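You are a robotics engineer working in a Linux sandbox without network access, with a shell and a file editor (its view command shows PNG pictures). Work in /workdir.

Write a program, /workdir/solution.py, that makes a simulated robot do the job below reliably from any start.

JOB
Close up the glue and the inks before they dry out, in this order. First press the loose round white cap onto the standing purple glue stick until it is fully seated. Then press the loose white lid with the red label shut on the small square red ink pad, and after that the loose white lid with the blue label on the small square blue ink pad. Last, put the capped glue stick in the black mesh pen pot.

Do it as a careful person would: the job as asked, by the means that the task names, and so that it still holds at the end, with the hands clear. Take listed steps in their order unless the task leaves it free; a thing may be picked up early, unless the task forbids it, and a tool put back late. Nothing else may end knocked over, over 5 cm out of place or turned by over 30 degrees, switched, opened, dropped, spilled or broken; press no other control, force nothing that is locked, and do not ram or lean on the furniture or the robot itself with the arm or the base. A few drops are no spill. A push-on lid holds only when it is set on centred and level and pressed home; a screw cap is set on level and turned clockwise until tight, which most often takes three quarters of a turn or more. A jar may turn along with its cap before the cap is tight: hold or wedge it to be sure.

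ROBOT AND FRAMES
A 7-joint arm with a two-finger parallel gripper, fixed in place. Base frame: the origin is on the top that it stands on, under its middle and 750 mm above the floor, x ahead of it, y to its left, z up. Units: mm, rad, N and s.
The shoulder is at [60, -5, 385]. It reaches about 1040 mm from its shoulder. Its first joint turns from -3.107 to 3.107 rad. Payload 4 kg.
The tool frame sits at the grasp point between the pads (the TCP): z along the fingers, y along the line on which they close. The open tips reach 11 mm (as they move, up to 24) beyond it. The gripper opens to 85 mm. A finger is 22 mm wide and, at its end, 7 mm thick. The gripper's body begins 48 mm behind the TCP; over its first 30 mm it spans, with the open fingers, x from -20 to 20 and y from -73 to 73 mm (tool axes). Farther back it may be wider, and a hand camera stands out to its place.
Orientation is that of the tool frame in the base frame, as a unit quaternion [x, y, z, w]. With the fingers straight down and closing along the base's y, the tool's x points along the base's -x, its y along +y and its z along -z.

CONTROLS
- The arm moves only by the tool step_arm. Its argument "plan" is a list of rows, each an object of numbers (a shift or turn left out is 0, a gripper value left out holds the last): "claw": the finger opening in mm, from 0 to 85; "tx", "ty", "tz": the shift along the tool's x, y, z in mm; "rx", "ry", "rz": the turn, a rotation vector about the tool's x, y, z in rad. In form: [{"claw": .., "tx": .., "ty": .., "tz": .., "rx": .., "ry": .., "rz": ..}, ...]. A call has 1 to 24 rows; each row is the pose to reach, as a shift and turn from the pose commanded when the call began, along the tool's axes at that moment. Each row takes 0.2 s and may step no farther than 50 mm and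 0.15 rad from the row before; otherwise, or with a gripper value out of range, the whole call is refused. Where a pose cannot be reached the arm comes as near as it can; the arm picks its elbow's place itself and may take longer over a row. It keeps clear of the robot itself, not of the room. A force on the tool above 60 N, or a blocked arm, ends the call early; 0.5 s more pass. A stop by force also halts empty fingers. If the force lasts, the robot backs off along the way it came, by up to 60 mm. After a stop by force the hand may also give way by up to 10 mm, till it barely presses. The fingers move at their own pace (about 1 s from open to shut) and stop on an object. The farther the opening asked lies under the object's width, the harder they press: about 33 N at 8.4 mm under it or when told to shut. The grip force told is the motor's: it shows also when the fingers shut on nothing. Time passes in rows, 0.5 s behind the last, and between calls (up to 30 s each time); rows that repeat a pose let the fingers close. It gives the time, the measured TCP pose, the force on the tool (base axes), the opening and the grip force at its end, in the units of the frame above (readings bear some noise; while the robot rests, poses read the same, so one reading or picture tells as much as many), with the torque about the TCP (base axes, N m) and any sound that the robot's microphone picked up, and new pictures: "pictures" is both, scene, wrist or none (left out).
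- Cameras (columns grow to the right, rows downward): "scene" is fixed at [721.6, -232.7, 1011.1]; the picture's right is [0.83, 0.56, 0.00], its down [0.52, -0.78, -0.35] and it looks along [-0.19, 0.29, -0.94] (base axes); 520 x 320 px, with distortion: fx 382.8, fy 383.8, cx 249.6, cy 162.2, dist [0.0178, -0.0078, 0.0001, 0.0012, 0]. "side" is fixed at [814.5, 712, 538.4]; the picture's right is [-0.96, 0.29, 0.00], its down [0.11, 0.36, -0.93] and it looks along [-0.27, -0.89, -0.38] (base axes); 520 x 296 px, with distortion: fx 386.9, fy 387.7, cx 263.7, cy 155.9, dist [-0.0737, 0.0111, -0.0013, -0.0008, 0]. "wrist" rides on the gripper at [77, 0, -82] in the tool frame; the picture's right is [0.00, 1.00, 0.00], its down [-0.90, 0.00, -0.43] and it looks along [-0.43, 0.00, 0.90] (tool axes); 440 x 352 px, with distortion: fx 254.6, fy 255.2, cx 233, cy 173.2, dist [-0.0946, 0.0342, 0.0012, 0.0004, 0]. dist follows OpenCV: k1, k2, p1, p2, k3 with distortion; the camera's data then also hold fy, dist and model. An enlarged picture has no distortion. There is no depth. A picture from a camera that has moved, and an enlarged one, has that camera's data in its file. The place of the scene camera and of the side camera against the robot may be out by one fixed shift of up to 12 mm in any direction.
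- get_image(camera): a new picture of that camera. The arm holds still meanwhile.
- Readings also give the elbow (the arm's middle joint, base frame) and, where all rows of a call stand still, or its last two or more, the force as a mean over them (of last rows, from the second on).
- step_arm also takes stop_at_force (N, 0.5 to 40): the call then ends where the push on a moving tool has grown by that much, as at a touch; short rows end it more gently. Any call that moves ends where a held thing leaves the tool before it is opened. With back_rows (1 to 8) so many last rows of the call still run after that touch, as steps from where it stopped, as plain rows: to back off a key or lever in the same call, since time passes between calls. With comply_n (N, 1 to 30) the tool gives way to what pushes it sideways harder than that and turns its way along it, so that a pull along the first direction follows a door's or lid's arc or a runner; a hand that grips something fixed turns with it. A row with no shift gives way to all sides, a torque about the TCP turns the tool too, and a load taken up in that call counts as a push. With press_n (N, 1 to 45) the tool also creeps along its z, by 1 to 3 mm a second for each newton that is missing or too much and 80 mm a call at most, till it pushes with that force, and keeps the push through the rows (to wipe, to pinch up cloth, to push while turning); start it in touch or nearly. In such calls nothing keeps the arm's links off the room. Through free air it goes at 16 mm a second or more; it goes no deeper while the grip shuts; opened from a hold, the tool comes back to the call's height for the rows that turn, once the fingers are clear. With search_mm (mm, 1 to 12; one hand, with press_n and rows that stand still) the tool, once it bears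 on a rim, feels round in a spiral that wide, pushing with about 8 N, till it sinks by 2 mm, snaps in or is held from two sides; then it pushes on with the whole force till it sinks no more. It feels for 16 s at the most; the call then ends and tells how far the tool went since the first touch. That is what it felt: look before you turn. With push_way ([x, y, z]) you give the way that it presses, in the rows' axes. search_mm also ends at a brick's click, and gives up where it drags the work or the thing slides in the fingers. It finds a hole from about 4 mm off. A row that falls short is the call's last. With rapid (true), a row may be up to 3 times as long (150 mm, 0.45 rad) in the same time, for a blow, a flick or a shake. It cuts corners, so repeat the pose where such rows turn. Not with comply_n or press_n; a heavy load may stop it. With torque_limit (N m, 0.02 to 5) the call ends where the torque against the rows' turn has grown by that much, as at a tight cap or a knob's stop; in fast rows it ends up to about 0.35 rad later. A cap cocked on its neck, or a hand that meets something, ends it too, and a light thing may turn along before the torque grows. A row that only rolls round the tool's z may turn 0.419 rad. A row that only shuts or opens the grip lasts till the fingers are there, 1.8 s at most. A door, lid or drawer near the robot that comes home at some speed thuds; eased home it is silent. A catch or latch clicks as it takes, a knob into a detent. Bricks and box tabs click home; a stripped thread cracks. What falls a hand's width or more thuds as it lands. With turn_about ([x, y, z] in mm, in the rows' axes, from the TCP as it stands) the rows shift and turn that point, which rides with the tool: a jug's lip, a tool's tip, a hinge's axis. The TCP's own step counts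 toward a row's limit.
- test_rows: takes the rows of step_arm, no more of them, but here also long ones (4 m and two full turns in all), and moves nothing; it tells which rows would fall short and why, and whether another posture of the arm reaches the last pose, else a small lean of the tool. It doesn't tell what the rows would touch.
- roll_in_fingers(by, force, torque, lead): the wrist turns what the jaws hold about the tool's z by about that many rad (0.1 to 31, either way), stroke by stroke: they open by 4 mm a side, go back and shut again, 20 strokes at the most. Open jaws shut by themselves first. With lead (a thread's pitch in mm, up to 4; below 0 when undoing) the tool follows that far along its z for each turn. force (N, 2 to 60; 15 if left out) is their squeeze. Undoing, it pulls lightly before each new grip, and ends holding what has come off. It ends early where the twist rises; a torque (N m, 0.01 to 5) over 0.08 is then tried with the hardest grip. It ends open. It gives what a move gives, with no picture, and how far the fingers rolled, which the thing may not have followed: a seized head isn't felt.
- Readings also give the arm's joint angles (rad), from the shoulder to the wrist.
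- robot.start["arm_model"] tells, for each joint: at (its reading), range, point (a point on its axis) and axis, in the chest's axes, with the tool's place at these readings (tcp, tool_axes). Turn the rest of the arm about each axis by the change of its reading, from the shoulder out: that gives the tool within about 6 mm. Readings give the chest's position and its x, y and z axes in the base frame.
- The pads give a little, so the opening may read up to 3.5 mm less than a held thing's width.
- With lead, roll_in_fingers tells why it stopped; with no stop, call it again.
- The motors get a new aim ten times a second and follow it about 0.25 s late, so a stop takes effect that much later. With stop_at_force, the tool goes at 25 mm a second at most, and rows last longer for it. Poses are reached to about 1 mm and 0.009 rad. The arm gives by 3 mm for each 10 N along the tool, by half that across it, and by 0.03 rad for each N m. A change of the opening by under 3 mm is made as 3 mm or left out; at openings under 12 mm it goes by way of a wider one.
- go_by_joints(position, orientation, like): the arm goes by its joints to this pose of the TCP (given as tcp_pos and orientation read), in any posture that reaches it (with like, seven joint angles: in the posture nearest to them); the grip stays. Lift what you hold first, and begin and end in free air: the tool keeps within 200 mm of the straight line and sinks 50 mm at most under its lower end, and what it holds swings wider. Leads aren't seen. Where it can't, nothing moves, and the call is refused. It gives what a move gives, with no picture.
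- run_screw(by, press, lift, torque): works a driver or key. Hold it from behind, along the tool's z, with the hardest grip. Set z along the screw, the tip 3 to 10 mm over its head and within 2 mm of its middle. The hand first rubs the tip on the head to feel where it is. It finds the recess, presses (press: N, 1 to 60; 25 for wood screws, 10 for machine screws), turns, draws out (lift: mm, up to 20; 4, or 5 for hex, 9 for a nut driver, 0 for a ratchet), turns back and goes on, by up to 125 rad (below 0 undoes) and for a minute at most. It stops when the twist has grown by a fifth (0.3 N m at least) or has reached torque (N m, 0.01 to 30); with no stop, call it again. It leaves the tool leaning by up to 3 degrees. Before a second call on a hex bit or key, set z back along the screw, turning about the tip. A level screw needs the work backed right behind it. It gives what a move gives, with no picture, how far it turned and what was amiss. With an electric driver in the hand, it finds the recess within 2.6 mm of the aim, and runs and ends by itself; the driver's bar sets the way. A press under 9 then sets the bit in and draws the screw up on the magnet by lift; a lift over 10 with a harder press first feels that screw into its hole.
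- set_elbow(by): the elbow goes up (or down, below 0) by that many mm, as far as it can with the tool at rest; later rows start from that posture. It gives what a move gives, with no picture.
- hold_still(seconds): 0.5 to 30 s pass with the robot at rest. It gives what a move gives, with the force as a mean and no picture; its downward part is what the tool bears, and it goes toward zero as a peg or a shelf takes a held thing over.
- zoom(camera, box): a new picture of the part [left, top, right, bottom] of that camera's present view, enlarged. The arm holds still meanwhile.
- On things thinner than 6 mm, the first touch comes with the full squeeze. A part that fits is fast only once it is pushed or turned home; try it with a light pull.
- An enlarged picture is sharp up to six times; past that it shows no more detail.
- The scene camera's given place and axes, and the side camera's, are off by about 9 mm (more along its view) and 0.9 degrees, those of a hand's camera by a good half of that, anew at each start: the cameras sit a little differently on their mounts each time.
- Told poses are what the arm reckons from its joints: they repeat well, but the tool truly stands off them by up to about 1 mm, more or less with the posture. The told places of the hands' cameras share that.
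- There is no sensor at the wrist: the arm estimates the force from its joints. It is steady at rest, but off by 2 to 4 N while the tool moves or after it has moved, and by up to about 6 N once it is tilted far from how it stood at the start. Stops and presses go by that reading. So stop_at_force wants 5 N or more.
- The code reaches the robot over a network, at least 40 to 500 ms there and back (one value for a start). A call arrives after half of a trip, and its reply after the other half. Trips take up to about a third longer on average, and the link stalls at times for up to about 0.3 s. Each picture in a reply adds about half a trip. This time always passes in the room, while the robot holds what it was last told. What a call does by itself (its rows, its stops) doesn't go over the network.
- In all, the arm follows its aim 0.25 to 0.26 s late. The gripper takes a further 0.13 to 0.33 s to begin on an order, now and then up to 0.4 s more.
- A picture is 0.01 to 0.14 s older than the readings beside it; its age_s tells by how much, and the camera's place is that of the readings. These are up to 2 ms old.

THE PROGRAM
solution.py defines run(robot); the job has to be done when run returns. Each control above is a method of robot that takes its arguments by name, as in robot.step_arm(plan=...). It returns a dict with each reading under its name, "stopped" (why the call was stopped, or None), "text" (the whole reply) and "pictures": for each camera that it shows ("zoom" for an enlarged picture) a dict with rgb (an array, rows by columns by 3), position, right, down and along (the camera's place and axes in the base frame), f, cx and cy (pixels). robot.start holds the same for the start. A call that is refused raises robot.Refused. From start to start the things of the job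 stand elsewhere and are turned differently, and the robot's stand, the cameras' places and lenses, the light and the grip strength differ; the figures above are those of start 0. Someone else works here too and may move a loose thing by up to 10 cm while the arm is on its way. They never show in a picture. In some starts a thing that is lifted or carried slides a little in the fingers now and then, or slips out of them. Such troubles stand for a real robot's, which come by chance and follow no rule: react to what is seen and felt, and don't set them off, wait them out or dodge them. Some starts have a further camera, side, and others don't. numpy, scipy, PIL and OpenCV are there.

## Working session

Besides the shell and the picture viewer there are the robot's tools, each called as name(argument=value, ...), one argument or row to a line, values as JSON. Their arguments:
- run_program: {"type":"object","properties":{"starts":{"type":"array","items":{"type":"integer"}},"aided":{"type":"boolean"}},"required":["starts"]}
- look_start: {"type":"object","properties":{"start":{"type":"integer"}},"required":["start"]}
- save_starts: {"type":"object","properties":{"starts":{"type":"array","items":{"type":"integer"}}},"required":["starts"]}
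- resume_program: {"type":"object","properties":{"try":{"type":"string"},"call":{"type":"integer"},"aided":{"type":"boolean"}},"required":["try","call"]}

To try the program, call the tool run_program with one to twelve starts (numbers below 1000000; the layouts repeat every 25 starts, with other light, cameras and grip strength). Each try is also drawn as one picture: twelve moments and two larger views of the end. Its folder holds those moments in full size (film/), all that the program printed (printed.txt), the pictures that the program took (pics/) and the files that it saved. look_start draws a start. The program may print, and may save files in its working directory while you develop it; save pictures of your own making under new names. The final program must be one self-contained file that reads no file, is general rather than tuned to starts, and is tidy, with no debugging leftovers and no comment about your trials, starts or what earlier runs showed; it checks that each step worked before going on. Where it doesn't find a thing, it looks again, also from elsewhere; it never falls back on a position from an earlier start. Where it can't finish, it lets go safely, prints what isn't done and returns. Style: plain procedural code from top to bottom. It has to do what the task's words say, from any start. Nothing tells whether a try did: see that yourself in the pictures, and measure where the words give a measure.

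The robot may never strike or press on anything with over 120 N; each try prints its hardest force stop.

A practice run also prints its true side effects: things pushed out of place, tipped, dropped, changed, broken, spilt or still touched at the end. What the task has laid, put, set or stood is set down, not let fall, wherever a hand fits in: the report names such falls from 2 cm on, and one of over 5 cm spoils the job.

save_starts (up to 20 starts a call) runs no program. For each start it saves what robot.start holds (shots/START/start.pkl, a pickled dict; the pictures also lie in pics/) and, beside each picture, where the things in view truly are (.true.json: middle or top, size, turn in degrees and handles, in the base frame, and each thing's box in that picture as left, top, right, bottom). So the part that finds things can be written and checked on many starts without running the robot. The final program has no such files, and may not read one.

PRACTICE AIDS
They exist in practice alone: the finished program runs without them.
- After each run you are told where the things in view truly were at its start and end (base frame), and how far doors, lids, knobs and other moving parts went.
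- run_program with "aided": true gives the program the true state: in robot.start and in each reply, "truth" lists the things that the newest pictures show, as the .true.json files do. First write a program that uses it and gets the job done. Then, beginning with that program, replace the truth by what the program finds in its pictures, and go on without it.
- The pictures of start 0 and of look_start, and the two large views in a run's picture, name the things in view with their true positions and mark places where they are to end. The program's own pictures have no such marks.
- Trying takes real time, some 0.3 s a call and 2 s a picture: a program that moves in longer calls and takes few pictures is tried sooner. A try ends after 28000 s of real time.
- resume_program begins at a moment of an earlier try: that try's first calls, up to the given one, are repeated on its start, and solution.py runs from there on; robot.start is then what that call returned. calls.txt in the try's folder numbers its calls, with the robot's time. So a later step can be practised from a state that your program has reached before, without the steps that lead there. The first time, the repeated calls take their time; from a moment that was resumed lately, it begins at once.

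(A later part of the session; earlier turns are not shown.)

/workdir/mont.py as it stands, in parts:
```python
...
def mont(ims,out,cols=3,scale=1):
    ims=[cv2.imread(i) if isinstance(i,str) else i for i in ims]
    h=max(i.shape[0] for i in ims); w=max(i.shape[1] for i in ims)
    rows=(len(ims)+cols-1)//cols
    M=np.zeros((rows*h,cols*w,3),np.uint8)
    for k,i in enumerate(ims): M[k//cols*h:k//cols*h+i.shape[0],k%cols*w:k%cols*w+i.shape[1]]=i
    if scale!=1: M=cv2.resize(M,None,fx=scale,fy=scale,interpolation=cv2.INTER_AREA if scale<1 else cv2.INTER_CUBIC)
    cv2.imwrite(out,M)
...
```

```bash
cd /workdir && sed -n 1160,1562p solution.py
```

```text
def landings(job, name, attitude, grip, width, near):
    """Poses in which to set a thing down in this attitude, as (cost, pose), best first."""
    points, rest = obstacles(job, name), resting(name, attitude)
    options = []
    for spot in free_spots(job, name):
        for yaw in np.radians(np.arange(0, 360, 30)):
            frame = shift(*spot) @ turn(z=yaw) @ rest
            if cdist(carry_points(frame, skin(name))[:, :2], points[:, :2]).min() > 15:
                cost = grasp_cost(job, frame @ inverse(grip), width, points)
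                options.append((cost + np.linalg.norm(spot - near) / 200, frame))
    return cheapest_first(options)


def fallen_moves(job, name, frame, ways):
    """Ways to take a fallen thing and set it down again, as (cost, tool pose, opening, new pose), best first."""
    spot = middle(name, frame)[:2]
    return cheapest_first((cost + extra, tool, width, landing)
                          for cost, tool, width, landed in fallen_grasps(job, name, frame, ways)[:6]
                          for extra, landing in landings(job, name, landed, inverse(tool) @ frame, width, spot))


# ---------------------------------------------------------------- taking and setting down

TRIES = 12


def back_off(job, distance=45, claw=None):
    move(job, [job.tool @ shift(z=-distance)], claw)


def take(job, name, tool, width):
    """Pick a thing up with this grasp. Tells whether it is in the hand."""
    planned = job.places[name]
    arrived = travel(job, tool @ shift(z=-45), width + 14)
    frame = measure(job, name, planned) if arrived else None
    if arrived and frame is None:
        job.not_there.append((name, planned))
    if frame is None or not same_pose(name, frame, planned):
        job.failed.append(tool)
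        return False
    job.places[name], sideways = frame, (inverse(tool) @ planned)[1, 3]
    tool = shift(*middle(name, frame) - middle(name, planned)) @ tool
    reached = move(job, [tool @ shift(z=-36)]) and feel_way(job, tool[:3, 3] - job.tool[:3, 3])
    if reached:
        set_fingers(job, max(width - 9, 0))
    if not reached or abs(job.width - width) > 4:
        job.failed.append(tool)
        set_fingers(job, width + 14)
        back_off(job)
        return False
    if bulk(name, frame)[:, 2].min() < 5 and name != "pot":
        job.spots.append(middle(name, frame)[:2])
    job.grip = inverse(job.tool) @ job.places.pop(name)
    job.grip[1, 3] = sideways
    job.held, job.held_width = name, job.width
    return True


def lower(job, distance, pace=4):
    """Down until the load bears on something, and take the push off it again."""
    aim = job.tool[2, 3] - distance
    feel_way(job, -distance * UP, pace)
    if not job.stopped and job.tool[2, 3] > aim + 2:
        step(job, [shift(z=job.tool[2, 3] - aim - 2) @ job.tool])


def let_go(job):
    if job.held:
        job.places[job.held] = job.tool @ job.grip
        job.held = None
        set_fingers(job, job.held_width + 10)
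        back_off(job)


def put_down(job, frame):
    """Set the load on the table in this pose, or, failing that, straight down."""
    name = job.held
    if frame is not None and travel(job, shift(z=12 + THINGS[name].sag) @ frame @ inverse(job.grip)):
        if job.held and measure_grip(job):
            move(job, [shift(z=8) @ frame @ inverse(job.grip)])
    if job.held:
        lower(job, bulk(name, job.tool @ job.grip)[:, 2].min() + 6)
        let_go(job)
    job.tumbled.add(name)


def set_aside(job):
    """Put the load down on a free part of the table, upright if the grip allows it."""
    if job.held:
        frame = job.tool @ job.grip
        options = (landings(job, job.held, UPRIGHT, job.grip, job.width, job.spots[-1])
                   or landings(job, job.held, frame, job.grip, job.width, job.spots[-1]))
        put_down(job, options[0][1] if options else None)


def turn_over(job, name):
    """Give a fallen thing a quarter turn toward upright, or lay it where it can be turned. Tells whether it tried."""
    def cost_to_go(frame):
        return 0 if is_upright(frame) else (fallen_grasps(job, name, frame, QUARTER_TURNS) or [[np.inf]])[0][0]

    def leads_on(option):
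        return is_upright(option[-1]) or fallen_moves(job, name, option[-1], QUARTER_TURNS)

    for ways in (QUARTER_TURNS, PLAIN_LIFTS):
        moves = fallen_moves(job, name, job.places[name], ways)[:150]
        options = cheapest_first((cost + cost_to_go(landing), *grasp, landing) for cost, *grasp, landing in moves)
        if options:
            _, tool, width, landing = next(filter(leads_on, options), options[0])
            if take(job, name, tool, width):
                put_down(job, landing)
            return True
    return False


def relocate(job, name, spots):
    """Carry an upright thing, without turning it, to the first of these spots in reach. Tells whether there is one."""
    frame, points, grasps = job.places[name], obstacles(job, name), upright_grasps(job, name)
    for spot in spots if grasps else []:
        landing = shift(*spot) @ turn(z=yaw_of(frame))
        options = [(cost + grasp_cost(job, landing @ inverse(frame) @ tool, width, points), tool, width)
                   for cost, tool, width in grasps]
        for _, tool, width in cheapest_first(options)[:1]:
            if take(job, name, tool, width):
                put_down(job, landing)
            return True
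    return False


def clear_round(job, name, ends):
    """Move a tall thing, other than this one, away from these places. Tells whether it tried."""
    def distance(spot):
        return min(cdist([spot], ends).min(), 220)

    tall = [other for other in ("stick", "capped stick", "pot") if other in job.places and other != name]
    for other in sorted(tall, key=lambda other: distance(job.places[other][:2, 3])):
        if 5 < distance(job.places[other][:2, 3]) < 220 and locate(job, other) and is_upright(job.places[other]):
            place = job.places[other]
            options = [(np.linalg.norm(spot - place[:2, 3]) - 10 * distance(spot), spot)
                       for spot in free_spots(job, other) if distance(spot) > distance(place[:2, 3])]
            if relocate(job, other, [spot for _, spot in cheapest_first(options)]):
                if other == "pot" and job.pot_belongs is None:
                    job.pot_belongs = place
                return True
    return False


def make_room(job, name):
    """Move a thing to where one grasp serves to take it home, or else move a tall thing out of the way."""
    frame, base = job.places[name], job.places[HOME[name].base]

    def serves(spot):
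        places = {**job.places, name: shift(*spot) @ turn(z=yaw_of(frame))}
        return plan_grasp(SimpleNamespace(places=places, failed=[]), name) is not None

    ends = np.array([frame[:2, 3], base[:2, 3]])
    spots = sorted(free_spots(job, name), key=lambda spot: np.linalg.norm(spot - ends.mean(0)))
    if not (relocate(job, name, filter(serves, spots[:6])) or (frame[2, 2] < 0.99 and turn_over(job, name))):
        clear_round(job, name, ends if upright_grasps(job, name) else ends[:1])


def put_pot_back(job):
    """Return the pot to its place if it was moved out of the way."""
    for _ in range(TRIES):
        if job.pot_belongs is None:
            return
        if not locate(job, "pot"):
            break
        if apart(job.places["pot"], job.pot_belongs) < 15:
            job.pot_belongs = None
        elif not relocate(job, "pot", [job.pot_belongs[:2, 3]]):
            break
    print("The pot is not back in its place.")


def line_up(job, goal, slack):
    """Bring the tool right onto the goal; the joints stick on small steps, so come down on it afresh."""
    for attempt in range(7):
        miss = goal[:3, 3] - job.tool[:3, 3]
        if job.stopped or np.hypot(*miss[:2]) < slack * (1 + 0.1 * attempt):
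            return
        aim = shift(*miss * (1 if attempt == 0 else 0.7)) @ job.tool
        above = shift(z=7) @ aim
        run_up = shift(*2 * unit(np.r_[-miss[:2], 0])) @ above
        step(job, [shift(z=6) @ job.tool, run_up, above, shift(z=3.5) @ aim, aim, aim])


def aim_at_base(job):
    """Carry the load to just over its base and measure both. Gives the tool pose that seats it, or None."""
    name, base = job.held, HOME[job.held].base
    options = seat_options(job, name, job.grip, job.width)
    if not options:
        return None
    seat = options[0][1]
    tool = seat @ inverse(job.grip)
    backward = -unit(tool[:3, 0] * [1, 1, 0]) * (THINGS[base].width * (0.6 + 0.65 * np.hypot(*tool[:2, 2])) + 8)
    if not (travel(job, shift(*backward + hover(name) * UP) @ tool) and job.held):
        return None
    frame = measure(job, base, job.places[base])
    if frame is None or not is_upright(frame):
        return None
    job.places[base] = sight_neck(job, frame) if base == "stick" else frame
    likeness = [(np.linalg.norm((other - seat) * [99, 99, 99, 1]), other) for _, other in seats(job, name)]
    seat = cheapest_first(likeness)[0][1]
    for _ in range(3):
        tool = seat @ inverse(job.grip)
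        move(job, [shift(z=hover(name)) @ tool, shift(z=hover(name) - 7) @ tool])
        if not (job.held and measure_grip(job)):
            return None
        if alike(tool, seat @ inverse(job.grip)):
            return seat @ inverse(job.grip)
        if strain(seat @ inverse(job.grip), job.width, obstacles(job, base)) == np.inf:
            return None
    return None


def set_on_base(job):
    """Lower the load onto its base, centred and level, and let go. Tells whether it sits there."""
    name, home = job.held, HOME[job.held]
    entry, lost = home.entry - home.seat, 0
    for attempt in range(10):
        goal = aim_at_base(job)
        if goal is None:
            lost += 1
            if lost < 3 and job.held and locate(job, home.base) and job.held and is_upright(job.places[home.base]):
                continue
            break
        if attempt > 1:
            goal = shift(*0.7 * turn(z=2.4 * attempt)[:3, 0]) @ goal
        job.sounds = ""
        move(job, [shift(z=hover(name) - 7) @ goal, shift(z=entry + 3.5) @ goal, shift(z=entry) @ goal])
        line_up(job, shift(z=entry) @ goal, home.slack)
        if job.held:
            short = (goal @ job.grip)[2, 3] - job.places[home.base][2, 3] - home.seat
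            lower(job, entry + max(5 - short, 0), 1.5)
        if not job.held:
            break
        if -4 < job.tool[2, 3] - goal[2, 3] < (4 if home.base == "pot" else 2.6):
            let_go(job)
            return True
        move(job, [shift(z=goal[2, 3] + hover(name) - job.tool[2, 3]) @ job.tool])
        if not job.held:
            break
    set_aside(job)
    return False


def carry_home(job, name):
    plan = plan_grasp(job, name)
    if plan is None:
        make_room(job, name)
    return plan is not None and take(job, name, *plan) and set_on_base(job)


# ---------------------------------------------------------------- the job

def snapped(job):
    return job.sounds.rfind("snap") > job.sounds.rfind("pop")


def push_down(job):
    """Touch a thing softly, press on it ever harder without dragging it, past its snap and firmly; then ease off."""
    rest = job.force[2]
    feel_way(job, -15 * UP, 0.6)
    touch, depth, home = job.tool, np.zeros(3), False
    while not home and depth[2] > -24 and job.force[2] - rest < 45 and touch[2, 3] - job.tool[2, 3] < 6:
        home = snapped(job) and job.force[2] - rest > 17
        push = np.r_[0.8 * (touch[:2, 3] - job.tool[:2, 3]), -3]
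        step(job, [shift(*push) @ job.tool])
        depth += push
        if job.stopped:
            depth[:], home = 0, True
    # Far out the arm is soft and counts as blocked if it leans in longer, so more force comes in short strokes.
    for force in (36, 50):
        if not home and not snapped(job) and 8 < job.force[2] - rest < force - 5:
            extra = depth * (force / max(job.force[2] - rest, 15) - 1)
            step(job, [shift(*extra * t) @ job.tool for t in (0.5, 1, 1, 0.5, 0)])
            if job.stopped:
                depth[:], home = 0, True
    ways_back = [-depth * t for t in (0.25, 0.5, 0.75, 1)] + [z * UP - depth for z in (4, 8, 16)]
    step(job, [shift(*way) @ job.tool for way in ways_back])


def press_home(job, name):
    """Press on the middle of a cap or lid with the shut fingers. Tells whether it snapped home."""
    frame = measure(job, name, job.places[name])
    if frame is None or not over_base(job, name, frame, 6):
        return False
    job.places[name] = frame
    top = carry_points(frame, THINGS[name].height * UP)
    points = obstacles(job, name, HOME[name].base)
    tools = [grasp_pose(top, bearing(top) + heading, lean, 0, top[2], top[2] + 0.6)
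             for heading in np.radians(np.arange(-90, 91, 15)) for lean in LEANS]
    options = cheapest_first((strain(tool, 0, points) + 0.3 * strain(shift(z=30) @ tool, 0, points), tool)
                             for tool in tools)
    if not options or not travel(job, shift(z=10) @ options[0][1], 0):
        return False
    line_up(job, shift(z=10) @ options[0][1], 1.0)
    push_down(job)
    back_off(job, 45, 60)
    frame = measure(job, name, frame)
    if frame is None or not over_base(job, name, frame, 12):
        return False
    job.places[name] = frame
    return snapped(job)


def stand_up(job, name):
    """Find a thing, and stand it up if it has fallen over. Tells whether it stands."""
    for _ in range(TRIES):
        if not locate(job, name):
            return False
        if is_upright(job.places[name]):
            return True
        if not (turn_over(job, name) or clear_round(job, name, [middle(name, job.places[name])[:2]])):
            job.not_there.append((name, job.places[name]))
    return False


def close(job, name):
    """Set a cap or lid on its base and press it home. Tells whether it holds."""
    home, pressed = HOME[name], False
    job.sounds = ""
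    for _ in range(TRIES):
        covered = name in job.tumbled and over_base(job, name, job.places[name], 35)
        if not ((covered or stand_up(job, home.base)) and stand_up(job, name)):
            return False
        frame = job.places[name]
        in_place = over_base(job, name, frame, 3) and abs(frame[2, 3] - home.seat) < 4 and frame[2, 2] > 0.995
        pressed = (in_place and not pressed) or carry_home(job, name)
        if pressed:
            if press_home(job, name):
                return True
            job.tumbled.add(name)
    return False


def stick_in_pot(job):
    """Look whether the stick's purple hides part of the pot's floor."""
    if not locate(job, "pot"):
        return False
    pot = job.places["pot"]
    view = zoom_on(job, "wrist", bulk("pot", pot), 5)
    floor = rings(round_levels(*[(radius, 4.3) for radius in range(4, 38, 4)]))
    floor = floor[unhidden("pot", floor, carry_points(inverse(pot), view.camera[:3, 3]))]
    return len(floor) > 0 and sample(view.colours["purple"], project(view, carry_points(pot, floor))).mean() > 0.04


def stow_stick(job):
    """Stand the capped stick in the pot. Tells whether it is there."""
    for _ in range(TRIES):
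        if not (locate(job, "pot") and stand_up(job, "capped stick")):
            return False
        put_pot_back(job)
        carry_home(job, "capped stick")
        if stick_in_pot(job):
            return True
    return False


def get_ready(job):
    """Turn the camera outward, calibrate it, and find where the things are."""
    step(job, [job.tool @ turn(z=job.joints[6] * t) for t in np.linspace(0, 1, 11)[1:]])
    mounts = [(None, calibrate(job), job.mount)]
    for lookout in LOOKOUTS:
        if mounts[-1][1] < 0.88 and go_to_lookout(job, *lookout):
            mounts.append((None, calibrate(job), job.mount))
    job.mount = best_first(mounts)[0][2]
    search(job, ["pot", "stick", "blue pad", "blue lid", "red pad", "red lid", "cap"])


def do_job(job, to_do):
    """Work through the steps in their order, and strike each one off when it has worked."""
    get_ready(job)
    for name in ("cap", "red lid", "blue lid"):
        shut = close(job, name)
        put_pot_back(job)
        if not shut:
            return
        to_do.pop(0)
        if name == "cap":
            job.places["capped stick"] = shift(*job.places.pop("cap")[:2, 3])
            del job.places["stick"]
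    if stow_stick(job):
        to_do.pop(0)


def run(robot):
    pictures = robot.start["pictures"]
    job = SimpleNamespace(robot=robot, places={}, spots=[], failed=[], not_there=[], tumbled=set(),
                          pot_belongs=None, held=None, sounds="")
    note(job, robot.start)
    job.lenses = {camera: make_view(pictures[camera], camera_pose(pictures[camera]))
                  for camera in ("scene", "side", "wrist") if camera in pictures}
    job.mount = job.told_mount = inverse(job.tool) @ camera_pose(pictures["wrist"])
    to_do = ["cap the glue stick", "shut the red ink pad", "shut the blue ink pad", "put the glue stick in the pot"]
    try:
        do_job(job, to_do)
    except robot.Refused as refusal:
        print(f"The robot refused a call: {refusal}")
    set_aside(job)
    move(job, [raised(job, job.tool)])
    print("Not done: " + "; ".join(to_do) + "." if to_do else "The job is done.")
```

run_program(
  starts=[65,66,67,68,69,70,71,72,73,74],
)

```text
start 65: the program ran to its end; ended at 303 s after 195 calls; force stops 0; side effects: none; picture: runs/056_start65/film.png
truly, at the start (base frame, mm): purple glue stick middle [538.0, 105.0, 44.0], turned -73.0 degrees; red ink pad middle [516.0, 203.0, 10.0], turned 41.0 degrees; blue ink pad middle [736.0, -90.0, 10.0], turned -118.0 degrees; pen pot middle [257.0, 223.0, 49.0], turned -41.0 degrees; white card scrap middle [439.0, 283.0, 0.0], its own corners [[385.0, 241.0, 0.0], [493.0, 241.0, 0.0], [494.0, 325.0, 0.0], [386.0, 325.0, 0.0]], 100% lying open; brown ink pad lid middle [388.0, 522.0, 18.0], turned 33.0 degrees; brown ink pad middle [388.0, 522.0, 10.0], turned 33.0 degrees; kraft card offcut middle [90.0, 425.0, 0.0], its own corners [[50.0, 431.0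, 0.0], [105.0, 388.0, 0.0], [130.0, 419.0, 0.0], [75.0, 462.0, 0.0]], 100% lying open; dog stamp middle [551.0, 372.0, 19.0], turned 0.0 degrees; large acrylic block middle [553.0, 373.0, 9.0], turned -180.0 degrees; gold ink pad lid middle [478.0, 556.0, 18.0], turned -21.0 degrees; red marker middle [275.0, 623.0, 6.0], turned 93.0 degrees; woof word stamp middle [15.0, 265.0, 10.0], turned 180.0 degrees; gold ink pad middle [478.0, 556.0, 10.0], turned -21.0 degrees; stamping platform lid middle [10.0, 245.0, 14.0], turned to -0.3 degrees (shut 0.0, open 180.0); red marker cap middle [333.0, 628.0, 7.0], turned 93.0 degrees
truly, at the end (base frame, mm): purple glue stick middle [256.0, 223.0, 48.0], turned -44.0 degrees; red ink pad middle [516.0, 203.0, 10.0], turned 42.0 degrees; blue ink pad middle [736.0, -90.0, 10.0], turned -119.0 degrees; pen pot middle [257.0, 223.0, 49.0], turned -41.0 degrees; purple glue stick cap middle [256.0, 223.0, 87.0], turned 30.0 degrees; white card scrap middle [439.0, 283.0, 0.0], its own corners [[385.0, 241.0, 0.0], [493.0, 241.0, 0.0], [494.0, 325.0, 0.0], [386.0, 325.0, 0.0]], 100% lying open; red ink pad lid middle [516.0, 203.0, 18.0], turned 41.0 degrees; stamping platform lid middle [10.0, 245.0, 14.0], turned to -0.3 degrees (shut 0.0, open 180.0); woof word stamp middle [15.0, 265.0, 10.0], turned 180.0 degrees; stamping platform middle [10.0, 249.0, 9.0], turned 0.0 degrees; kraft card offcut middle [90.0, 425.0, 0.0], its own corners [[50.0, 431.0, 0.0], [105.0, 388.0, 0.0], [130.0, 419.0, 0.0], [75.0, 462.0, 0.0]], 100% lying open; brown ink pad lid middle [388.0, 522.0, 18.0], turned 33.0 degrees; small acrylic block middle [570.0, 286.0, 12.0], turned 5.0 degrees; dog stamp middle [551.0, 372.0, 19.0], turned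 0.0 degrees; brown ink pad middle [388.0, 522.0, 10.0], turned 33.0 degrees; large acrylic block middle [553.0, 373.0, 9.0], turned -180.0 degrees
truly, parts that move: stamping platform lid turns from 0 (shut) to 180 (open) degrees: -0.3 at the start, -0.3 to -0.3 on the way, -0.3 at the end; stamp case lid turns from 0 (shut) to 178 (open) degrees: -0 at the start, -0 to -0 on the way, -0 at the end
The red lid has slipped out of the fingers.
The job is done.

start 66: the program ran to its end; ended at 271 s after 228 calls; force stops 0; side effects: none; picture: runs/056_start66/film.png
truly, at the start (base frame, mm): purple glue stick middle [639.0, 541.0, 44.0], turned -34.0 degrees; red ink pad middle [586.0, 298.0, 10.0], turned -95.0 degrees; blue ink pad middle [420.0, 368.0, 10.0], turned 132.0 degrees; pen pot middle [724.0, 436.0, 49.0], turned 99.0 degrees; blue ink pad lid middle [247.0, 233.0, 6.0], turned -135.0 degrees; purple glue stick cap middle [467.0, 325.0, 15.0], turned -135.0 degrees
truly, at the end (base frame, mm): purple glue stick middle [726.0, 436.0, 48.0], turned -50.0 degrees; red ink pad middle [587.0, 297.0, 10.0], turned -95.0 degrees; blue ink pad middle [422.0, 367.0, 10.0], turned 133.0 degrees; pen pot middle [724.0, 436.0, 49.0], turned 99.0 degrees; purple glue stick cap middle [726.0, 436.0, 87.0], turned -77.0 degrees; red ink pad lid middle [587.0, 297.0, 18.0], turned 175.0 degrees; white card scrap middle [632.0, 232.0, 0.0], its own corners [[641.0, 299.0, 0.0], [564.0, 223.0, 0.0], [623.0, 164.0, 0.0], [700.0, 240.0, 0.0]], 100% lying open; blue ink pad lid middle [422.0, 367.0, 18.0], turned -138.0 degrees; small acrylic block middle [542.0, 137.0, 12.0], turned -130.0 degrees; dog stamp middle [616.0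, 89.0, 19.0], turned -135.0 degrees; large acrylic block middle [615.0, 87.0, 9.0], turned 45.0 degrees; brown ink pad lid middle [837.0, 99.0, 18.0], turned -102.0 degrees; stamping platform lid middle [908.0, 562.0, 14.0], turned to -0.3 degrees (shut 0.0, open 180.0); woof word stamp middle [920.0, 545.0, 10.0], turned 45.0 degrees; brown ink pad middle [837.0, 99.0, 10.0], turned -102.0 degrees; stamping platform middle [911.0, 559.0, 9.0], turned -135.0 degrees
truly, parts that move: stamping platform lid turns from 0 (shut) to 180 (open) degrees: -0.3 at the start, -0.3 to -0.3 on the way, -0.3 at the end; stamp case lid turns from 0 (shut) to 178 (open) degrees: -0 at the start, -0 to -0 on the way, -0 at the end
The job is done.

start 67: the program ran to its end; ended at 445 s after 350 calls; force stops 0; side effects: none; picture: runs/056_start67/film.png
truly, at the start (base frame, mm): purple glue stick middle [831.0, -234.0, 44.0], turned -68.0 degrees; red ink pad middle [670.0, -183.0, 10.0], turned 86.0 degrees; blue ink pad middle [544.0, 7.0, 10.0], turned -151.0 degrees; pen pot middle [811.0, -44.0, 49.0], turned -156.0 degrees; purple glue stick cap middle [560.0, -100.0, 15.0], turned 180.0 degrees; blue ink pad lid middle [340.0, -10.0, 6.0], turned 180.0 degrees; red ink pad lid middle [330.0, -150.0, 6.0], turned 180.0 degrees
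truly, at the end (base frame, mm): purple glue stick middle [808.0, -45.0, 48.0], turned -54.0 degrees; red ink pad middle [668.0, -183.0, 10.0], turned 85.0 degrees; blue ink pad middle [544.0, 6.0, 10.0], turned -152.0 degrees; pen pot middle [811.0, -44.0, 49.0], turned -156.0 degrees; purple glue stick cap middle [808.0, -45.0, 87.0], turned -163.0 degrees; red ink pad lid middle [668.0, -183.0, 18.0], turned 176.0 degrees; blue ink pad lid middle [544.0, 6.0, 18.0], turned -151.0 degrees; white card scrap middle [610.0, -283.0, 0.0], its own corners [[665.0, -242.0, 0.0], [557.0, -241.0, 0.0], [556.0, -325.0, 0.0], [664.0, -326.0, 0.0]], 100% lying open; small acrylic block middle [480.0, -286.0, 12.0], turned -175.0 degrees; dog stamp middle [498.0, -372.0, 19.0], turned 180.0 degrees; large acrylic block middle [497.0, -373.0, 9.0], turned 0.0 degrees; stamping platform lid middle [1040.0, -245.0, 14.0], turned to -0.3 degrees (shut 0.0, open 180.0)
truly, parts that move: stamping platform lid turns from 0 (shut) to 180 (open) degrees: -0.3 at the start, -0.3 to -0.3 on the way, -0.3 at the end; stamp case lid turns from 0 (shut) to 178 (open) degrees: -0 at the start, -0 to -0 on the way, -0 at the end
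The job is done.

start 68: the program ran to its end; ended at 253 s after 214 calls; force stops 0; side effects: none; picture: runs/056_start68/film.png
truly, at the start (base frame, mm): purple glue stick middle [245.0, 259.0, 44.0], turned -174.0 degrees; red ink pad middle [572.0, 190.0, 10.0], turned -171.0 degrees; blue ink pad middle [440.0, 173.0, 10.0], turned -161.0 degrees; pen pot middle [144.0, 278.0, 49.0], turned 108.0 degrees; white card scrap middle [389.0, 283.0, 0.0], its own corners [[335.0, 241.0, 0.0], [443.0, 241.0, 0.0], [444.0, 325.0, 0.0], [336.0, 325.0, 0.0]], 100% lying open; dog stamp middle [501.0, 372.0, 19.0], turned 0.0 degrees; brown ink pad lid middle [338.0, 522.0, 18.0], turned 33.0 degrees; large acrylic block middle [503.0, 373.0, 9.0], turned -180.0 degrees; small acrylic block middle [520.0, 286.0, 12.0], turned 5.0 degrees
truly, at the end (base frame, mm): purple glue stick middle [142.0, 276.0, 48.0], turned -159.0 degrees; red ink pad middle [570.0, 191.0, 10.0], turned -173.0 degrees; blue ink pad middle [439.0, 173.0, 10.0], turned -161.0 degrees; pen pot middle [144.0, 278.0, 49.0], turned 108.0 degrees; purple glue stick cap middle [142.0, 276.0, 87.0], turned 0.0 degrees; kraft card offcut middle [40.0, 425.0, 0.0], its own corners [[0.0, 431.0, 0.0], [55.0, 388.0, 0.0], [80.0, 419.0, 0.0], [25.0, 462.0, 0.0]], 100% lying open; woof word stamp middle [-35.0, 265.0, 10.0], turned 180.0 degrees; stamping platform lid middle [-40.0, 245.0, 14.0], turned to -0.3 degrees (shut 0.0, open 180.0); stamping platform middle [-40.0, 249.0, 9.0], turned 0.0 degrees; white card scrap middle [389.0, 283.0, 0.0], its own corners [[335.0, 241.0, 0.0], [443.0, 241.0, 0.0], [444.0, 325.0, 0.0], [336.0, 325.0, 0.0]], 100% lying open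; brown ink pad lid middle [338.0, 522.0, 18.0], turned 33.0 degrees; brown ink pad middle [338.0, 522.0, 10.0], turned 33.0 degrees; red card offcut middle [-40.0, 515.0, 0.0], its own corners [[-75.0, 482.0, 0.0], [8.0, 519.0, 0.0], [-5.0, 548.0, 0.0], [-88.0, 511.0, 0.0]], 100% lying open; blue ink pad lid middle [439.0, 173.0, 18.0], turned 19.0 degrees; red marker middle [225.0, 623.0, 6.0], turned 93.0 degrees; gift box roof middle [40.0, 651.0, 69.0], turned to -0.0 degrees (shut 0.0, open 200.0)
truly, parts that move: stamping platform lid turns from 0 (shut) to 180 (open) degrees: -0.3 at the start, -0.3 to -0.3 on the way, -0.3 at the end; gift box roof turns from 0 (shut) to 200 (open) degrees: -0 at the start, -0 to -0 on the way, -0 at the end; stamp case lid turns from 0 (shut) to 178 (open) degrees: -0 at the start, -0 to -0 on the way, -0 at the end
The job is done.

start 69: the program ran to its end; ended at 222 s after 171 calls; force stops 0; side effects: none; picture: runs/056_start69/film.png
truly, at the start (base frame, mm): purple glue stick middle [341.0, -24.0, 44.0], turned 5.0 degrees; red ink pad middle [284.0, 204.0, 10.0], turned 155.0 degrees; blue ink pad middle [369.0, 188.0, 10.0], turned 84.0 degrees; pen pot middle [167.0, 228.0, 49.0], turned -166.0 degrees; small acrylic block middle [470.0, 286.0, 12.0], turned 5.0 degrees; dog stamp middle [451.0, 372.0, 19.0], turned 0.0 degrees; large acrylic block middle [453.0, 373.0, 9.0], turned -180.0 degrees; black ink pad middle [553.0, 380.0, 11.0], turned -19.0 degrees; white card scrap middle [339.0, 283.0, 0.0], its own corners [[285.0, 241.0, 0.0], [393.0, 241.0, 0.0], [394.0, 325.0, 0.0], [286.0, 325.0, 0.0]], 100% lying open; black ink pad lid middle [553.0, 380.0, 6.0],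 turned -19.0 degrees; purple glue stick cap middle [390.0, 100.0, 15.0], turned 0.0 degrees; red ink pad lid middle [620.0, 150.0, 6.0], turned 0.0 degrees; paw stamp middle [475.0, 533.0, 19.0], turned 0.0 degrees; square acrylic block middle [475.0, 532.0, 9.0], turned 180.0 degrees
truly, at the end (base frame, mm): purple glue stick middle [165.0, 228.0, 48.0], turned 80.0 degrees; red ink pad middle [284.0, 205.0, 10.0], turned 155.0 degrees; blue ink pad middle [369.0, 188.0, 10.0], turned 85.0 degrees; pen pot middle [167.0, 228.0, 49.0], turned -166.0 degrees; purple glue stick cap middle [165.0, 228.0, 87.0], turned 60.0 degrees; red ink pad lid middle [284.0, 205.0, 18.0], turned -25.0 degrees; white card scrap middle [339.0, 283.0, 0.0], its own corners [[285.0, 241.0, 0.0], [393.0, 241.0, 0.0], [394.0, 325.0, 0.0], [286.0, 325.0, 0.0]], 100% lying open; blue ink pad lid middle [369.0, 188.0, 18.0], turned -5.0 degrees; kraft card offcut middle [-10.0, 425.0, 0.0], its own corners [[-50.0, 431.0, 0.0], [5.0, 388.0, 0.0], [30.0, 419.0, 0.0], [-25.0, 462.0, 0.0]], 100% lying open; woof word stamp middle [-85.0, 265.0, 10.0], turned 180.0 degrees; stamping platform lid middle [-90.0, 245.0, 14.0], turned to -0.3 degrees (shut 0.0, open 180.0); stamping platform middle [-90.0, 249.0, 9.0], turned 0.0 degrees; brown ink pad lid middle [288.0, 522.0, 18.0], turned 33.0 degrees; brown ink pad middle [288.0, 522.0, 10.0], turned 33.0 degrees; dog stamp middle [451.0, 372.0, 19.0], turned 0.0 degrees; small acrylic block middle [470.0, 286.0, 12.0], turned 5.0 degrees
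truly, parts that move: stamping platform lid turns from 0 (shut) to 180 (open) degrees: -0.3 at the start, -0.3 to -0.3 on the way, -0.3 at the end; stamp case lid turns from 0 (shut) to 178 (open) degrees: -0 at the start, -0 to -0 on the way, -0 at the end; mister pump head slides from 0 (shut) to 5 (open) mm: -0 at the start, -0 to -0 on the way, -0 at the end
The job is done.

start 70: the program ran to its end; ended at 229 s after 196 calls; force stops 0; side effects: none; picture: runs/056_start70/film.png
truly, at the start (base frame, mm): purple glue stick middle [627.0, 550.0, 44.0], turned -53.0 degrees; red ink pad middle [422.0, 407.0, 10.0], turned -166.0 degrees; blue ink pad middle [346.0, 239.0, 10.0], turned -34.0 degrees; pen pot middle [559.0, 400.0, 49.0], turned 121.0 degrees; red ink pad lid middle [339.0, 127.0, 6.0], turned -135.0 degrees; small acrylic block middle [542.0, 137.0, 12.0], turned -130.0 degrees; black ink pad middle [549.0, 12.0, 11.0], turned -153.0 degrees; purple glue stick cap middle [467.0, 325.0, 15.0], turned -135.0 degrees; dog stamp middle [616.0, 90.0, 19.0], turned -135.0 degrees; black ink pad lid middle [549.0, 12.0, 6.0], turned -153.0 degrees; blue ink pad lid middle [247.0, 233.0, 6.0], turned -135.0 degrees; large acrylic block middle [615.0, 87.0, 9.0], turned 45.0 degrees; stamp scrubbing pad middle [290.0, -21.0, 7.0], turned -135.0 degrees
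truly, at the end (base frame, mm): purple glue stick middle [560.0, 400.0, 48.0], turned -54.0 degrees; red ink pad middle [423.0, 408.0, 10.0], turned -166.0 degrees; blue ink pad middle [346.0, 238.0, 10.0], turned -34.0 degrees; pen pot middle [559.0, 400.0, 49.0], turned 121.0 degrees; purple glue stick cap middle [560.0, 400.0, 87.0], turned -132.0 degrees; red ink pad lid middle [423.0, 408.0, 18.0], turned -76.0 degrees; white card scrap middle [632.0, 232.0, 0.0], its own corners [[641.0, 300.0, 0.0], [564.0, 224.0, 0.0], [623.0, 164.0, 0.0], [700.0, 240.0, 0.0]], 100% lying open; small acrylic block middle [542.0, 137.0, 12.0], turned -130.0 degrees; blue ink pad lid middle [346.0, 238.0, 18.0], turned -124.0 degrees; dog stamp middle [616.0, 90.0, 19.0], turned -135.0 degrees; large acrylic block middle [615.0, 87.0, 9.0], turned 45.0 degrees; stamping platform lid middle [908.0, 563.0, 14.0], turned to -0.3 degrees (shut 0.0, open 180.0); woof word stamp middle [919.0, 545.0, 10.0], turned 45.0 degrees; stamping platform middle [911.0, 559.0, 9.0], turned -135.0 degrees; brown ink pad lid middle [837.0, 99.0, 18.0], turned -102.0 degrees
truly, parts that move: stamping platform lid turns from 0 (shut) to 180 (open) degrees: -0.3 at the start, -0.3 to -0.3 on the way, -0.3 at the end; stamp case lid turns from 0 (shut) to 178 (open) degrees: -0 at the start, -0 to -0 on the way, -0 at the end
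The job is done.

start 71: the program ran to its end; ended at 280 s after 205 calls; force stops 0; side effects: none; picture: runs/056_start71/film.png
truly, at the start (base frame, mm): purple glue stick middle [282.0, 460.0, 44.0], turned -127.0 degrees; red ink pad middle [435.0, 473.0, 10.0], turned -7.0 degrees; blue ink pad middle [341.0, 652.0, 10.0], turned 48.0 degrees; pen pot middle [158.0, 318.0, 49.0], turned -179.0 degrees; stamping platform lid middle [-60.0, 286.0, 14.0], turned to -0.3 degrees (shut 0.0, open 180.0); woof word stamp middle [-71.0, 304.0, 10.0], turned -135.0 degrees; kraft card offcut middle [-131.0, 470.0, 0.0], its own corners [[-163.0, 446.0, 0.0], [-94.0, 455.0, 0.0], [-98.0, 494.0, 0.0], [-168.0, 486.0, 0.0]], 100% lying open; stamping platform middle [-63.0, 289.0, 9.0], turned 45.0 degrees; white card scrap middle [217.0, 617.0, 0.0], its own corners [[208.0, 549.0, 0.0], [285.0, 625.0, 0.0], [226.0, 685.0, 0.0], [149.0, 609.0, 0.0]], 100% lying open; brown ink pad lid middle [11.0, 750.0, 18.0], turned 78.0 degrees
truly, at the end (base frame, mm): purple glue stick middle [159.0, 317.0, 48.0], turned -127.0 degrees; red ink pad middle [435.0, 473.0, 10.0], turned -8.0 degrees; blue ink pad middle [342.0, 652.0, 10.0], turned 48.0 degrees; pen pot middle [158.0, 318.0, 49.0], turned -179.0 degrees; purple glue stick cap middle [159.0, 317.0, 87.0], turned -98.0 degrees; stamping platform lid middle [-60.0, 286.0, 14.0], turned to -0.3 degrees (shut 0.0, open 180.0); woof word stamp middle [-71.0, 304.0, 10.0], turned -135.0 degrees; stamping platform middle [-63.0, 289.0, 9.0], turned 45.0 degrees; red ink pad lid middle [435.0, 473.0, 18.0], turned 83.0 degrees; white card scrap middle [217.0, 617.0, 0.0], its own corners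 [[208.0, 549.0, 0.0], [285.0, 625.0, 0.0], [226.0, 685.0, 0.0], [149.0, 609.0, 0.0]], 100% lying open; kraft card offcut middle [-131.0, 470.0, 0.0], its own corners [[-163.0, 446.0, 0.0], [-94.0, 455.0, 0.0], [-98.0, 494.0, 0.0], [-168.0, 486.0, 0.0]], 100% lying open; blue ink pad lid middle [342.0, 652.0, 18.0], turned 48.0 degrees
truly, parts that move: stamping platform lid turns from 0 (shut) to 180 (open) degrees: -0.3 at the start, -0.3 to -0.3 on the way, -0.3 at the end; stamp case lid turns from 0 (shut) to 178 (open) degrees: -0 at the start, -0 to -0 on the way, -0 at the end
The cap has slipped out of the fingers.
The job is done.

start 72: the program ran to its end; ended at 243 s after 178 calls; force stops 0; side effects: none; picture: runs/056_start72/film.png
truly, at the start (base frame, mm): purple glue stick middle [447.0, 594.0, 44.0], turned -139.0 degrees; red ink pad middle [551.0, 532.0, 10.0], turned 98.0 degrees; blue ink pad middle [482.0, 361.0, 10.0], turned -159.0 degrees; pen pot middle [167.0, 271.0, 49.0], turned -139.0 degrees; purple glue stick cap middle [382.0, 523.0, 15.0], turned 45.0 degrees; white card scrap middle [217.0, 617.0, 0.0], its own corners [[208.0, 549.0, 0.0], [285.0, 625.0, 0.0], [226.0, 685.0, 0.0], [149.0, 609.0, 0.0]], 100% lying open
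truly, at the end (base frame, mm): purple glue stick middle [167.0, 272.0, 48.0], turned -124.0 degrees; red ink pad middle [550.0, 532.0, 10.0], turned 98.0 degrees; blue ink pad middle [482.0, 362.0, 10.0], turned -159.0 degrees; pen pot middle [167.0, 271.0, 49.0], turned -139.0 degrees; purple glue stick cap middle [167.0, 272.0, 87.0], turned 45.0 degrees; stamping platform lid middle [-60.0, 286.0, 14.0], turned to -0.3 degrees (shut 0.0, open 180.0); stamping platform middle [-63.0, 289.0, 9.0], turned 45.0 degrees; woof word stamp middle [-71.0, 304.0, 10.0], turned -135.0 degrees; blue ink pad lid middle [482.0, 362.0, 18.0], turned 21.0 degrees; white card scrap middle [217.0, 617.0, 0.0], its own corners [[208.0, 549.0, 0.0], [285.0, 625.0, 0.0], [226.0, 685.0, 0.0], [149.0, 609.0, 0.0]], 100% lying open; kraft card offcut middle [-131.0, 470.0, 0.0], its own corners [[-163.0, 446.0, 0.0], [-94.0, 455.0, 0.0], [-98.0, 494.0, 0.0], [-168.0, 486.0, 0.0]], 100% lying open; cream card middle [-156.0, 113.0, 0.0], its own corners [[-162.0, 49.0, 0.0], [-93.0, 129.0, 0.0], [-149.0, 177.0, 0.0], [-218.0, 98.0, 0.0]], 100% lying open
truly, parts that move: stamping platform lid turns from 0 (shut) to 180 (open) degrees: -0.3 at the start, -0.3 to -0.3 on the way, -0.3 at the end; stamp case lid turns from 0 (shut) to 178 (open) degrees: -0 at the start, -0 to -0 on the way, -0 at the end
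The job is done.

start 73: the program ran to its end; ended at 297 s after 216 calls; force stops 0; side effects: none; picture: runs/056_start73/film.png
truly, at the start (base frame, mm): purple glue stick middle [288.0, 609.0, 44.0], turned -69.0 degrees; red ink pad middle [534.0, 684.0, 10.0], turned 164.0 degrees; blue ink pad middle [632.0, 576.0, 10.0], turned 94.0 degrees; pen pot middle [269.0, 201.0, 49.0], turned 113.0 degrees; purple glue stick cap middle [311.0, 452.0, 15.0], turned 45.0 degrees; white card scrap middle [146.0, 546.0, 0.0], its own corners [[137.0, 478.0, 0.0], [214.0, 554.0, 0.0], [155.0, 614.0, 0.0], [78.0, 538.0, 0.0]], 100% lying open; small acrylic block middle [236.0, 641.0, 12.0], turned 50.0 degrees
truly, at the end (base frame, mm): purple glue stick middle [269.0, 200.0, 48.0], turned -99.0 degrees; red ink pad middle [626.0, 701.0, 10.0], turned 164.0 degrees; blue ink pad middle [630.0, 576.0, 10.0], turned 97.0 degrees; pen pot middle [269.0, 201.0, 49.0], turned 113.0 degrees; purple glue stick cap middle [269.0, 200.0, 87.0], turned 30.0 degrees; white card scrap middle [146.0, 546.0, 0.0], its own corners [[137.0, 478.0, 0.0], [214.0, 554.0, 0.0], [155.0, 614.0, 0.0], [78.0, 538.0, 0.0]], 100% lying open
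truly, parts that move: stamp case lid turns from 0 (shut) to 178 (open) degrees: -0 at the start, -0 to -0 on the way, -0 at the end; mister pump head slides from 0 (shut) to 5 (open) mm: -0 at the start, -0 to -0 on the way, -0 at the end; stamping platform lid turns from 0 (shut) to 180 (open) degrees: -0.3 at the start, -0.3 to -0.3 on the way, -0.3 at the end
The job is done.

start 74: the program ran to its end; ended at 260 s after 196 calls; force stops 0; side effects: none; picture: runs/056_start74/film.png
truly, at the start (base frame, mm): purple glue stick middle [555.0, -104.0, 44.0], turned -163.0 degrees; red ink pad middle [854.0, 48.0, 10.0], turned 0.0 degrees; blue ink pad middle [843.0, -28.0, 10.0], turned -132.0 degrees; pen pot middle [296.0, 84.0, 49.0], turned -99.0 degrees; purple glue stick cap middle [540.0, 100.0, 15.0], turned 0.0 degrees
truly, at the end (base frame, mm): purple glue stick middle [296.0, 84.0, 48.0], turned -133.0 degrees; red ink pad middle [854.0, 49.0, 10.0], turned 0.0 degrees; blue ink pad middle [843.0, -28.0, 10.0], turned -132.0 degrees; pen pot middle [296.0, 84.0, 49.0], turned -99.0 degrees; purple glue stick cap middle [296.0, 84.0, 87.0], turned 0.0 degrees; white card scrap middle [489.0, 283.0, 0.0], its own corners [[435.0, 241.0, 0.0], [543.0, 241.0, 0.0], [544.0, 325.0, 0.0], [436.0, 325.0, 0.0]], 100% lying open; stamping platform lid middle [60.0, 245.0, 14.0], turned to -0.3 degrees (shut 0.0, open 180.0); stamping platform middle [60.0, 249.0, 9.0], turned 0.0 degrees; woof word stamp middle [65.0, 265.0, 10.0], turned 180.0 degrees; small acrylic block middle [620.0, 286.0, 12.0], turned 5.0 degrees
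truly, parts that move: stamping platform lid turns from 0 (shut) to 180 (open) degrees: -0.3 at the start, -0.3 to -0.3 on the way, -0.3 at the end; stamp case lid turns from 0 (shut) to 178 (open) degrees: -0 at the start, -0 to -0 on the way, -0 at the end; mister pump head slides from 0 (shut) to 5 (open) mm: -0 at the start, -0 to -0 on the way, -0 at the end
The job is done.
```

```bash
cd /workdir && cmp solution.py final_v3.py && echo same && ls runs | tail -12 && ls runs/056_start73 && ls runs/056_start73/pics | tail -30 && cat mont.py
```

```text
same
055_start5
055_start7
056_start65
056_start66
056_start67
056_start68
056_start69
056_start70
056_start71
056_start72
056_start73
056_start74
calls.txt
film
film.png
pics
printed.txt
solution.py
189_zoom.json
189_zoom.png
194_zoom.json
194_zoom.png
196_zoom.json
196_zoom.png
204_zoom.json
204_zoom.png
221_zoom.json
221_zoom.png
224_wrist.json
224_wrist.png
225_zoom.json
225_zoom.png
228_wrist.json
228_wrist.png
229_zoom.json
229_zoom.png
231_zoom.json
231_zoom.png
238_zoom.json
238_zoom.png
240_zoom.json
240_zoom.png
247_wrist.json
247_wrist.png
248_zoom.json
248_zoom.png
249_zoom.json
249_zoom.png
import cv2,sys,numpy as np
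def mont(ims,out,cols=3,scale=1):
    ims=[cv2.imread(i) if isinstance(i,str) else i for i in ims]
    h=max(i.shape[0] for i in ims); w=max(i.shape[1] for i in ims)
    rows=(len(ims)+cols-1)//cols
    M=np.zeros((rows*h,cols*w,3),np.uint8)
    for k,i in enumerate(ims): M[k//cols*h:k//cols*h+i.shape[0],k%cols*w:k%cols*w+i.shape[1]]=i
    if scale!=1: M=cv2.resize(M,None,fx=scale,fy=scale,interpolation=cv2.INTER_AREA if scale<1 else cv2.INTER_CUBIC)
    cv2.imwrite(out,M)
if __name__=='__main__': mont(sys.argv[3:],'m.png',int(sys.argv[1]),float(sys.argv[2]))
```

View /workdir/runs/056_start73/film.png

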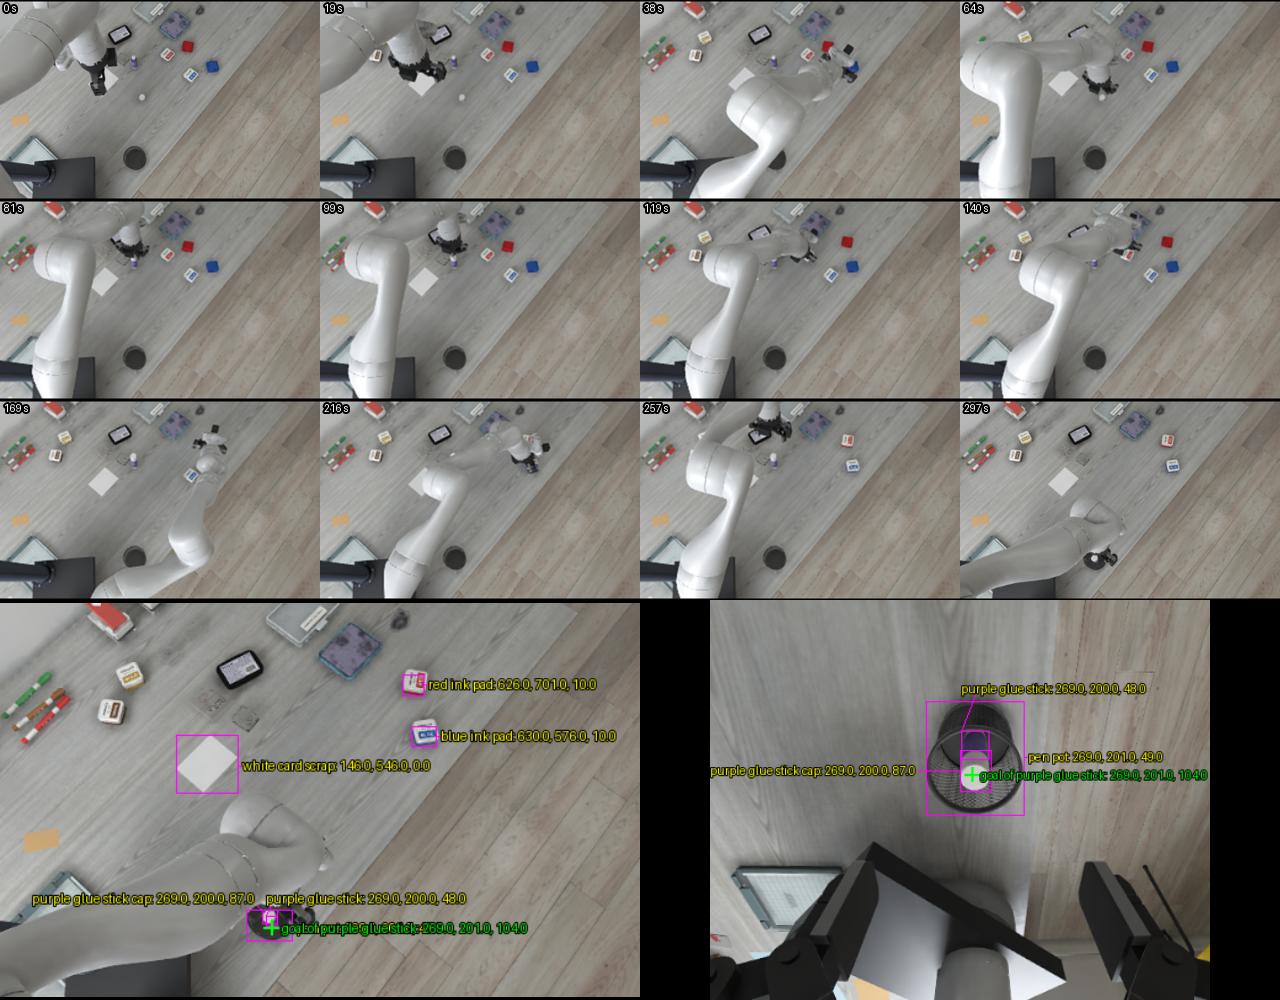

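```bash
cd /workdir && sed -n 95,135p runs/056_start73/calls.txt | cut -c1-200; ls runs/056_start73/pics | grep png | tr '\n' ' '; cat runs/056_start73/pics/221_zoom.json | head -50
```

```text
95 114.1 s step_arm
96 117.3 s step_arm
97 118.8 s step_arm
98 121.6 s step_arm
99 121.8 s zoom
100 124.8 s step_arm
101 124.9 s get_image
102 125.5 s zoom
103 125.9 s zoom
104 128.5 s step_arm
105 128.7 s get_image
106 129.2 s zoom
107 132.8 s step_arm
108 132.9 s zoom
109 134.2 s step_arm
110 136.1 s step_arm
111 137.6 s step_arm
112 138.7 s step_arm
113 140.1 s step_arm
114 141.6 s step_arm
115 141.8 s get_image
116 142.2 s zoom
117 145.1 s step_arm
118 145.3 s get_image
119 146.6 s zoom
120 149.5 s step_arm
121 150.7 s step_arm
122 150.9 s zoom
123 152.5 s step_arm
124 154.8 s step_arm
125 156.3 s step_arm
126 159.5 s step_arm
127 159.7 s zoom
128 161.3 s step_arm
129 161.5 s zoom
130 163.2 s step_arm
131 165.3 s step_arm
132 166.2 s step_arm
133 167.7 s step_arm
134 168.9 s step_arm
135 169.1 s zoom
000_scene.png 000_side.png 000_wrist.png 005_zoom.png 008_zoom.png 009_zoom.png 010_zoom.png 011_zoom.png 012_zoom.png 014_zoom.png 015_zoom.png 016_zoom.png 017_zoom.png 018_zoom.png 019_zoom.png 021_zoom.png 022_zoom.png 023_zoom.png 025_zoom.png 026_zoom.png 027_zoom.png 029_wrist.png 030_zoom.png 033_wrist.png 034_zoom.png 035_zoom.png 037_wrist.png 038_zoom.png 040_zoom.png 042_wrist.png 043_zoom.png 044_zoom.png 047_wrist.png 048_zoom.png 049_zoom.png 051_wrist.png 052_zoom.png 053_zoom.png 056_wrist.png 057_zoom.png 058_zoom.png 061_wrist.png 062_zoom.png 064_wrist.png 065_zoom.png 069_zoom.png 075_zoom.png 076_zoom.png 079_zoom.png 086_zoom.png 100_zoom.png 102_wrist.png 103_zoom.png 106_wrist.png 107_zoom.png 112_zoom.png 118_zoom.png 120_wrist.png 121_zoom.png 123_zoom.png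 125_wrist.png 126_zoom.png 129_zoom.png 137_wrist.png 138_zoom.png 140_wrist.png 141_zoom.png 145_zoom.png 151_zoom.png 153_zoom.png 160_zoom.png 178_zoom.png 181_wrist.png 182_zoom.png 184_wrist.png 185_zoom.png 189_zoom.png 194_zoom.png 196_zoom.png 204_zoom.png 221_zoom.png 224_wrist.png 225_zoom.png 228_wrist.png 229_zoom.png 231_zoom.png 238_zoom.png 240_zoom.png 247_wrist.png 248_zoom.png 249_zoom.png {"position": [651.6, 598.4, 206.6], "right": [0.7119, -0.7023, 0.0014], "down": [-0.6988, -0.7081, 0.1015], "along": [-0.0703, -0.0732, -0.9948], "f": 740.0, "cx": 212.5, "cy": 124.2, "age_s": 0.041}
```

```bash
cd /workdir && for s in 65 66 67 68 69 70 71 72 73 74; do echo "== $s"; grep -n -i -E "snap|pop|thud|heard" runs/056_start$s/calls.txt | cut -c1-160; done | head -80
```

```text
== 65
== 66
== 67
== 68
== 69
== 70
== 71
== 72
== 73
== 74
```

```bash
cd /workdir && cat > after.py <<'EOF'
import sys,glob,os,cv2,numpy as np
from mont import mont
ims=[]
for d in sys.argv[1:]:
    fs=sorted(glob.glob(d+'/pics/*.png'))
    ns=[int(os.path.basename(f).split('_')[0]) for f in fs]
    picks=[f for f,a,b in zip(fs[1:],ns,ns[1:]) if b-a>=10 and 'zoom' in f]
    print(d,[os.path.basename(p) for p in picks])
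    for p in picks[-3:]:
        im=cv2.imread(p); cv2.putText(im,d.split('start')[1]+' '+os.path.basename(p)[:3],(4,18),0,0.6,(0,255,0),2); ims.append(im)
mont(ims,'m.png',3,0.8)
EOF
python3 after.py runs/056_start{65,68,72,73,74}
```

```text
runs/056_start65 ['105_zoom.png', '159_zoom.png', '200_zoom.png']
runs/056_start68 ['099_zoom.png', '131_zoom.png', '181_zoom.png', '218_zoom.png']
runs/056_start72 ['083_zoom.png', '099_zoom.png', '139_zoom.png', '179_zoom.png']
runs/056_start73 ['100_zoom.png', '178_zoom.png', '221_zoom.png']
runs/056_start74 ['106_zoom.png', '154_zoom.png', '198_zoom.png']
```

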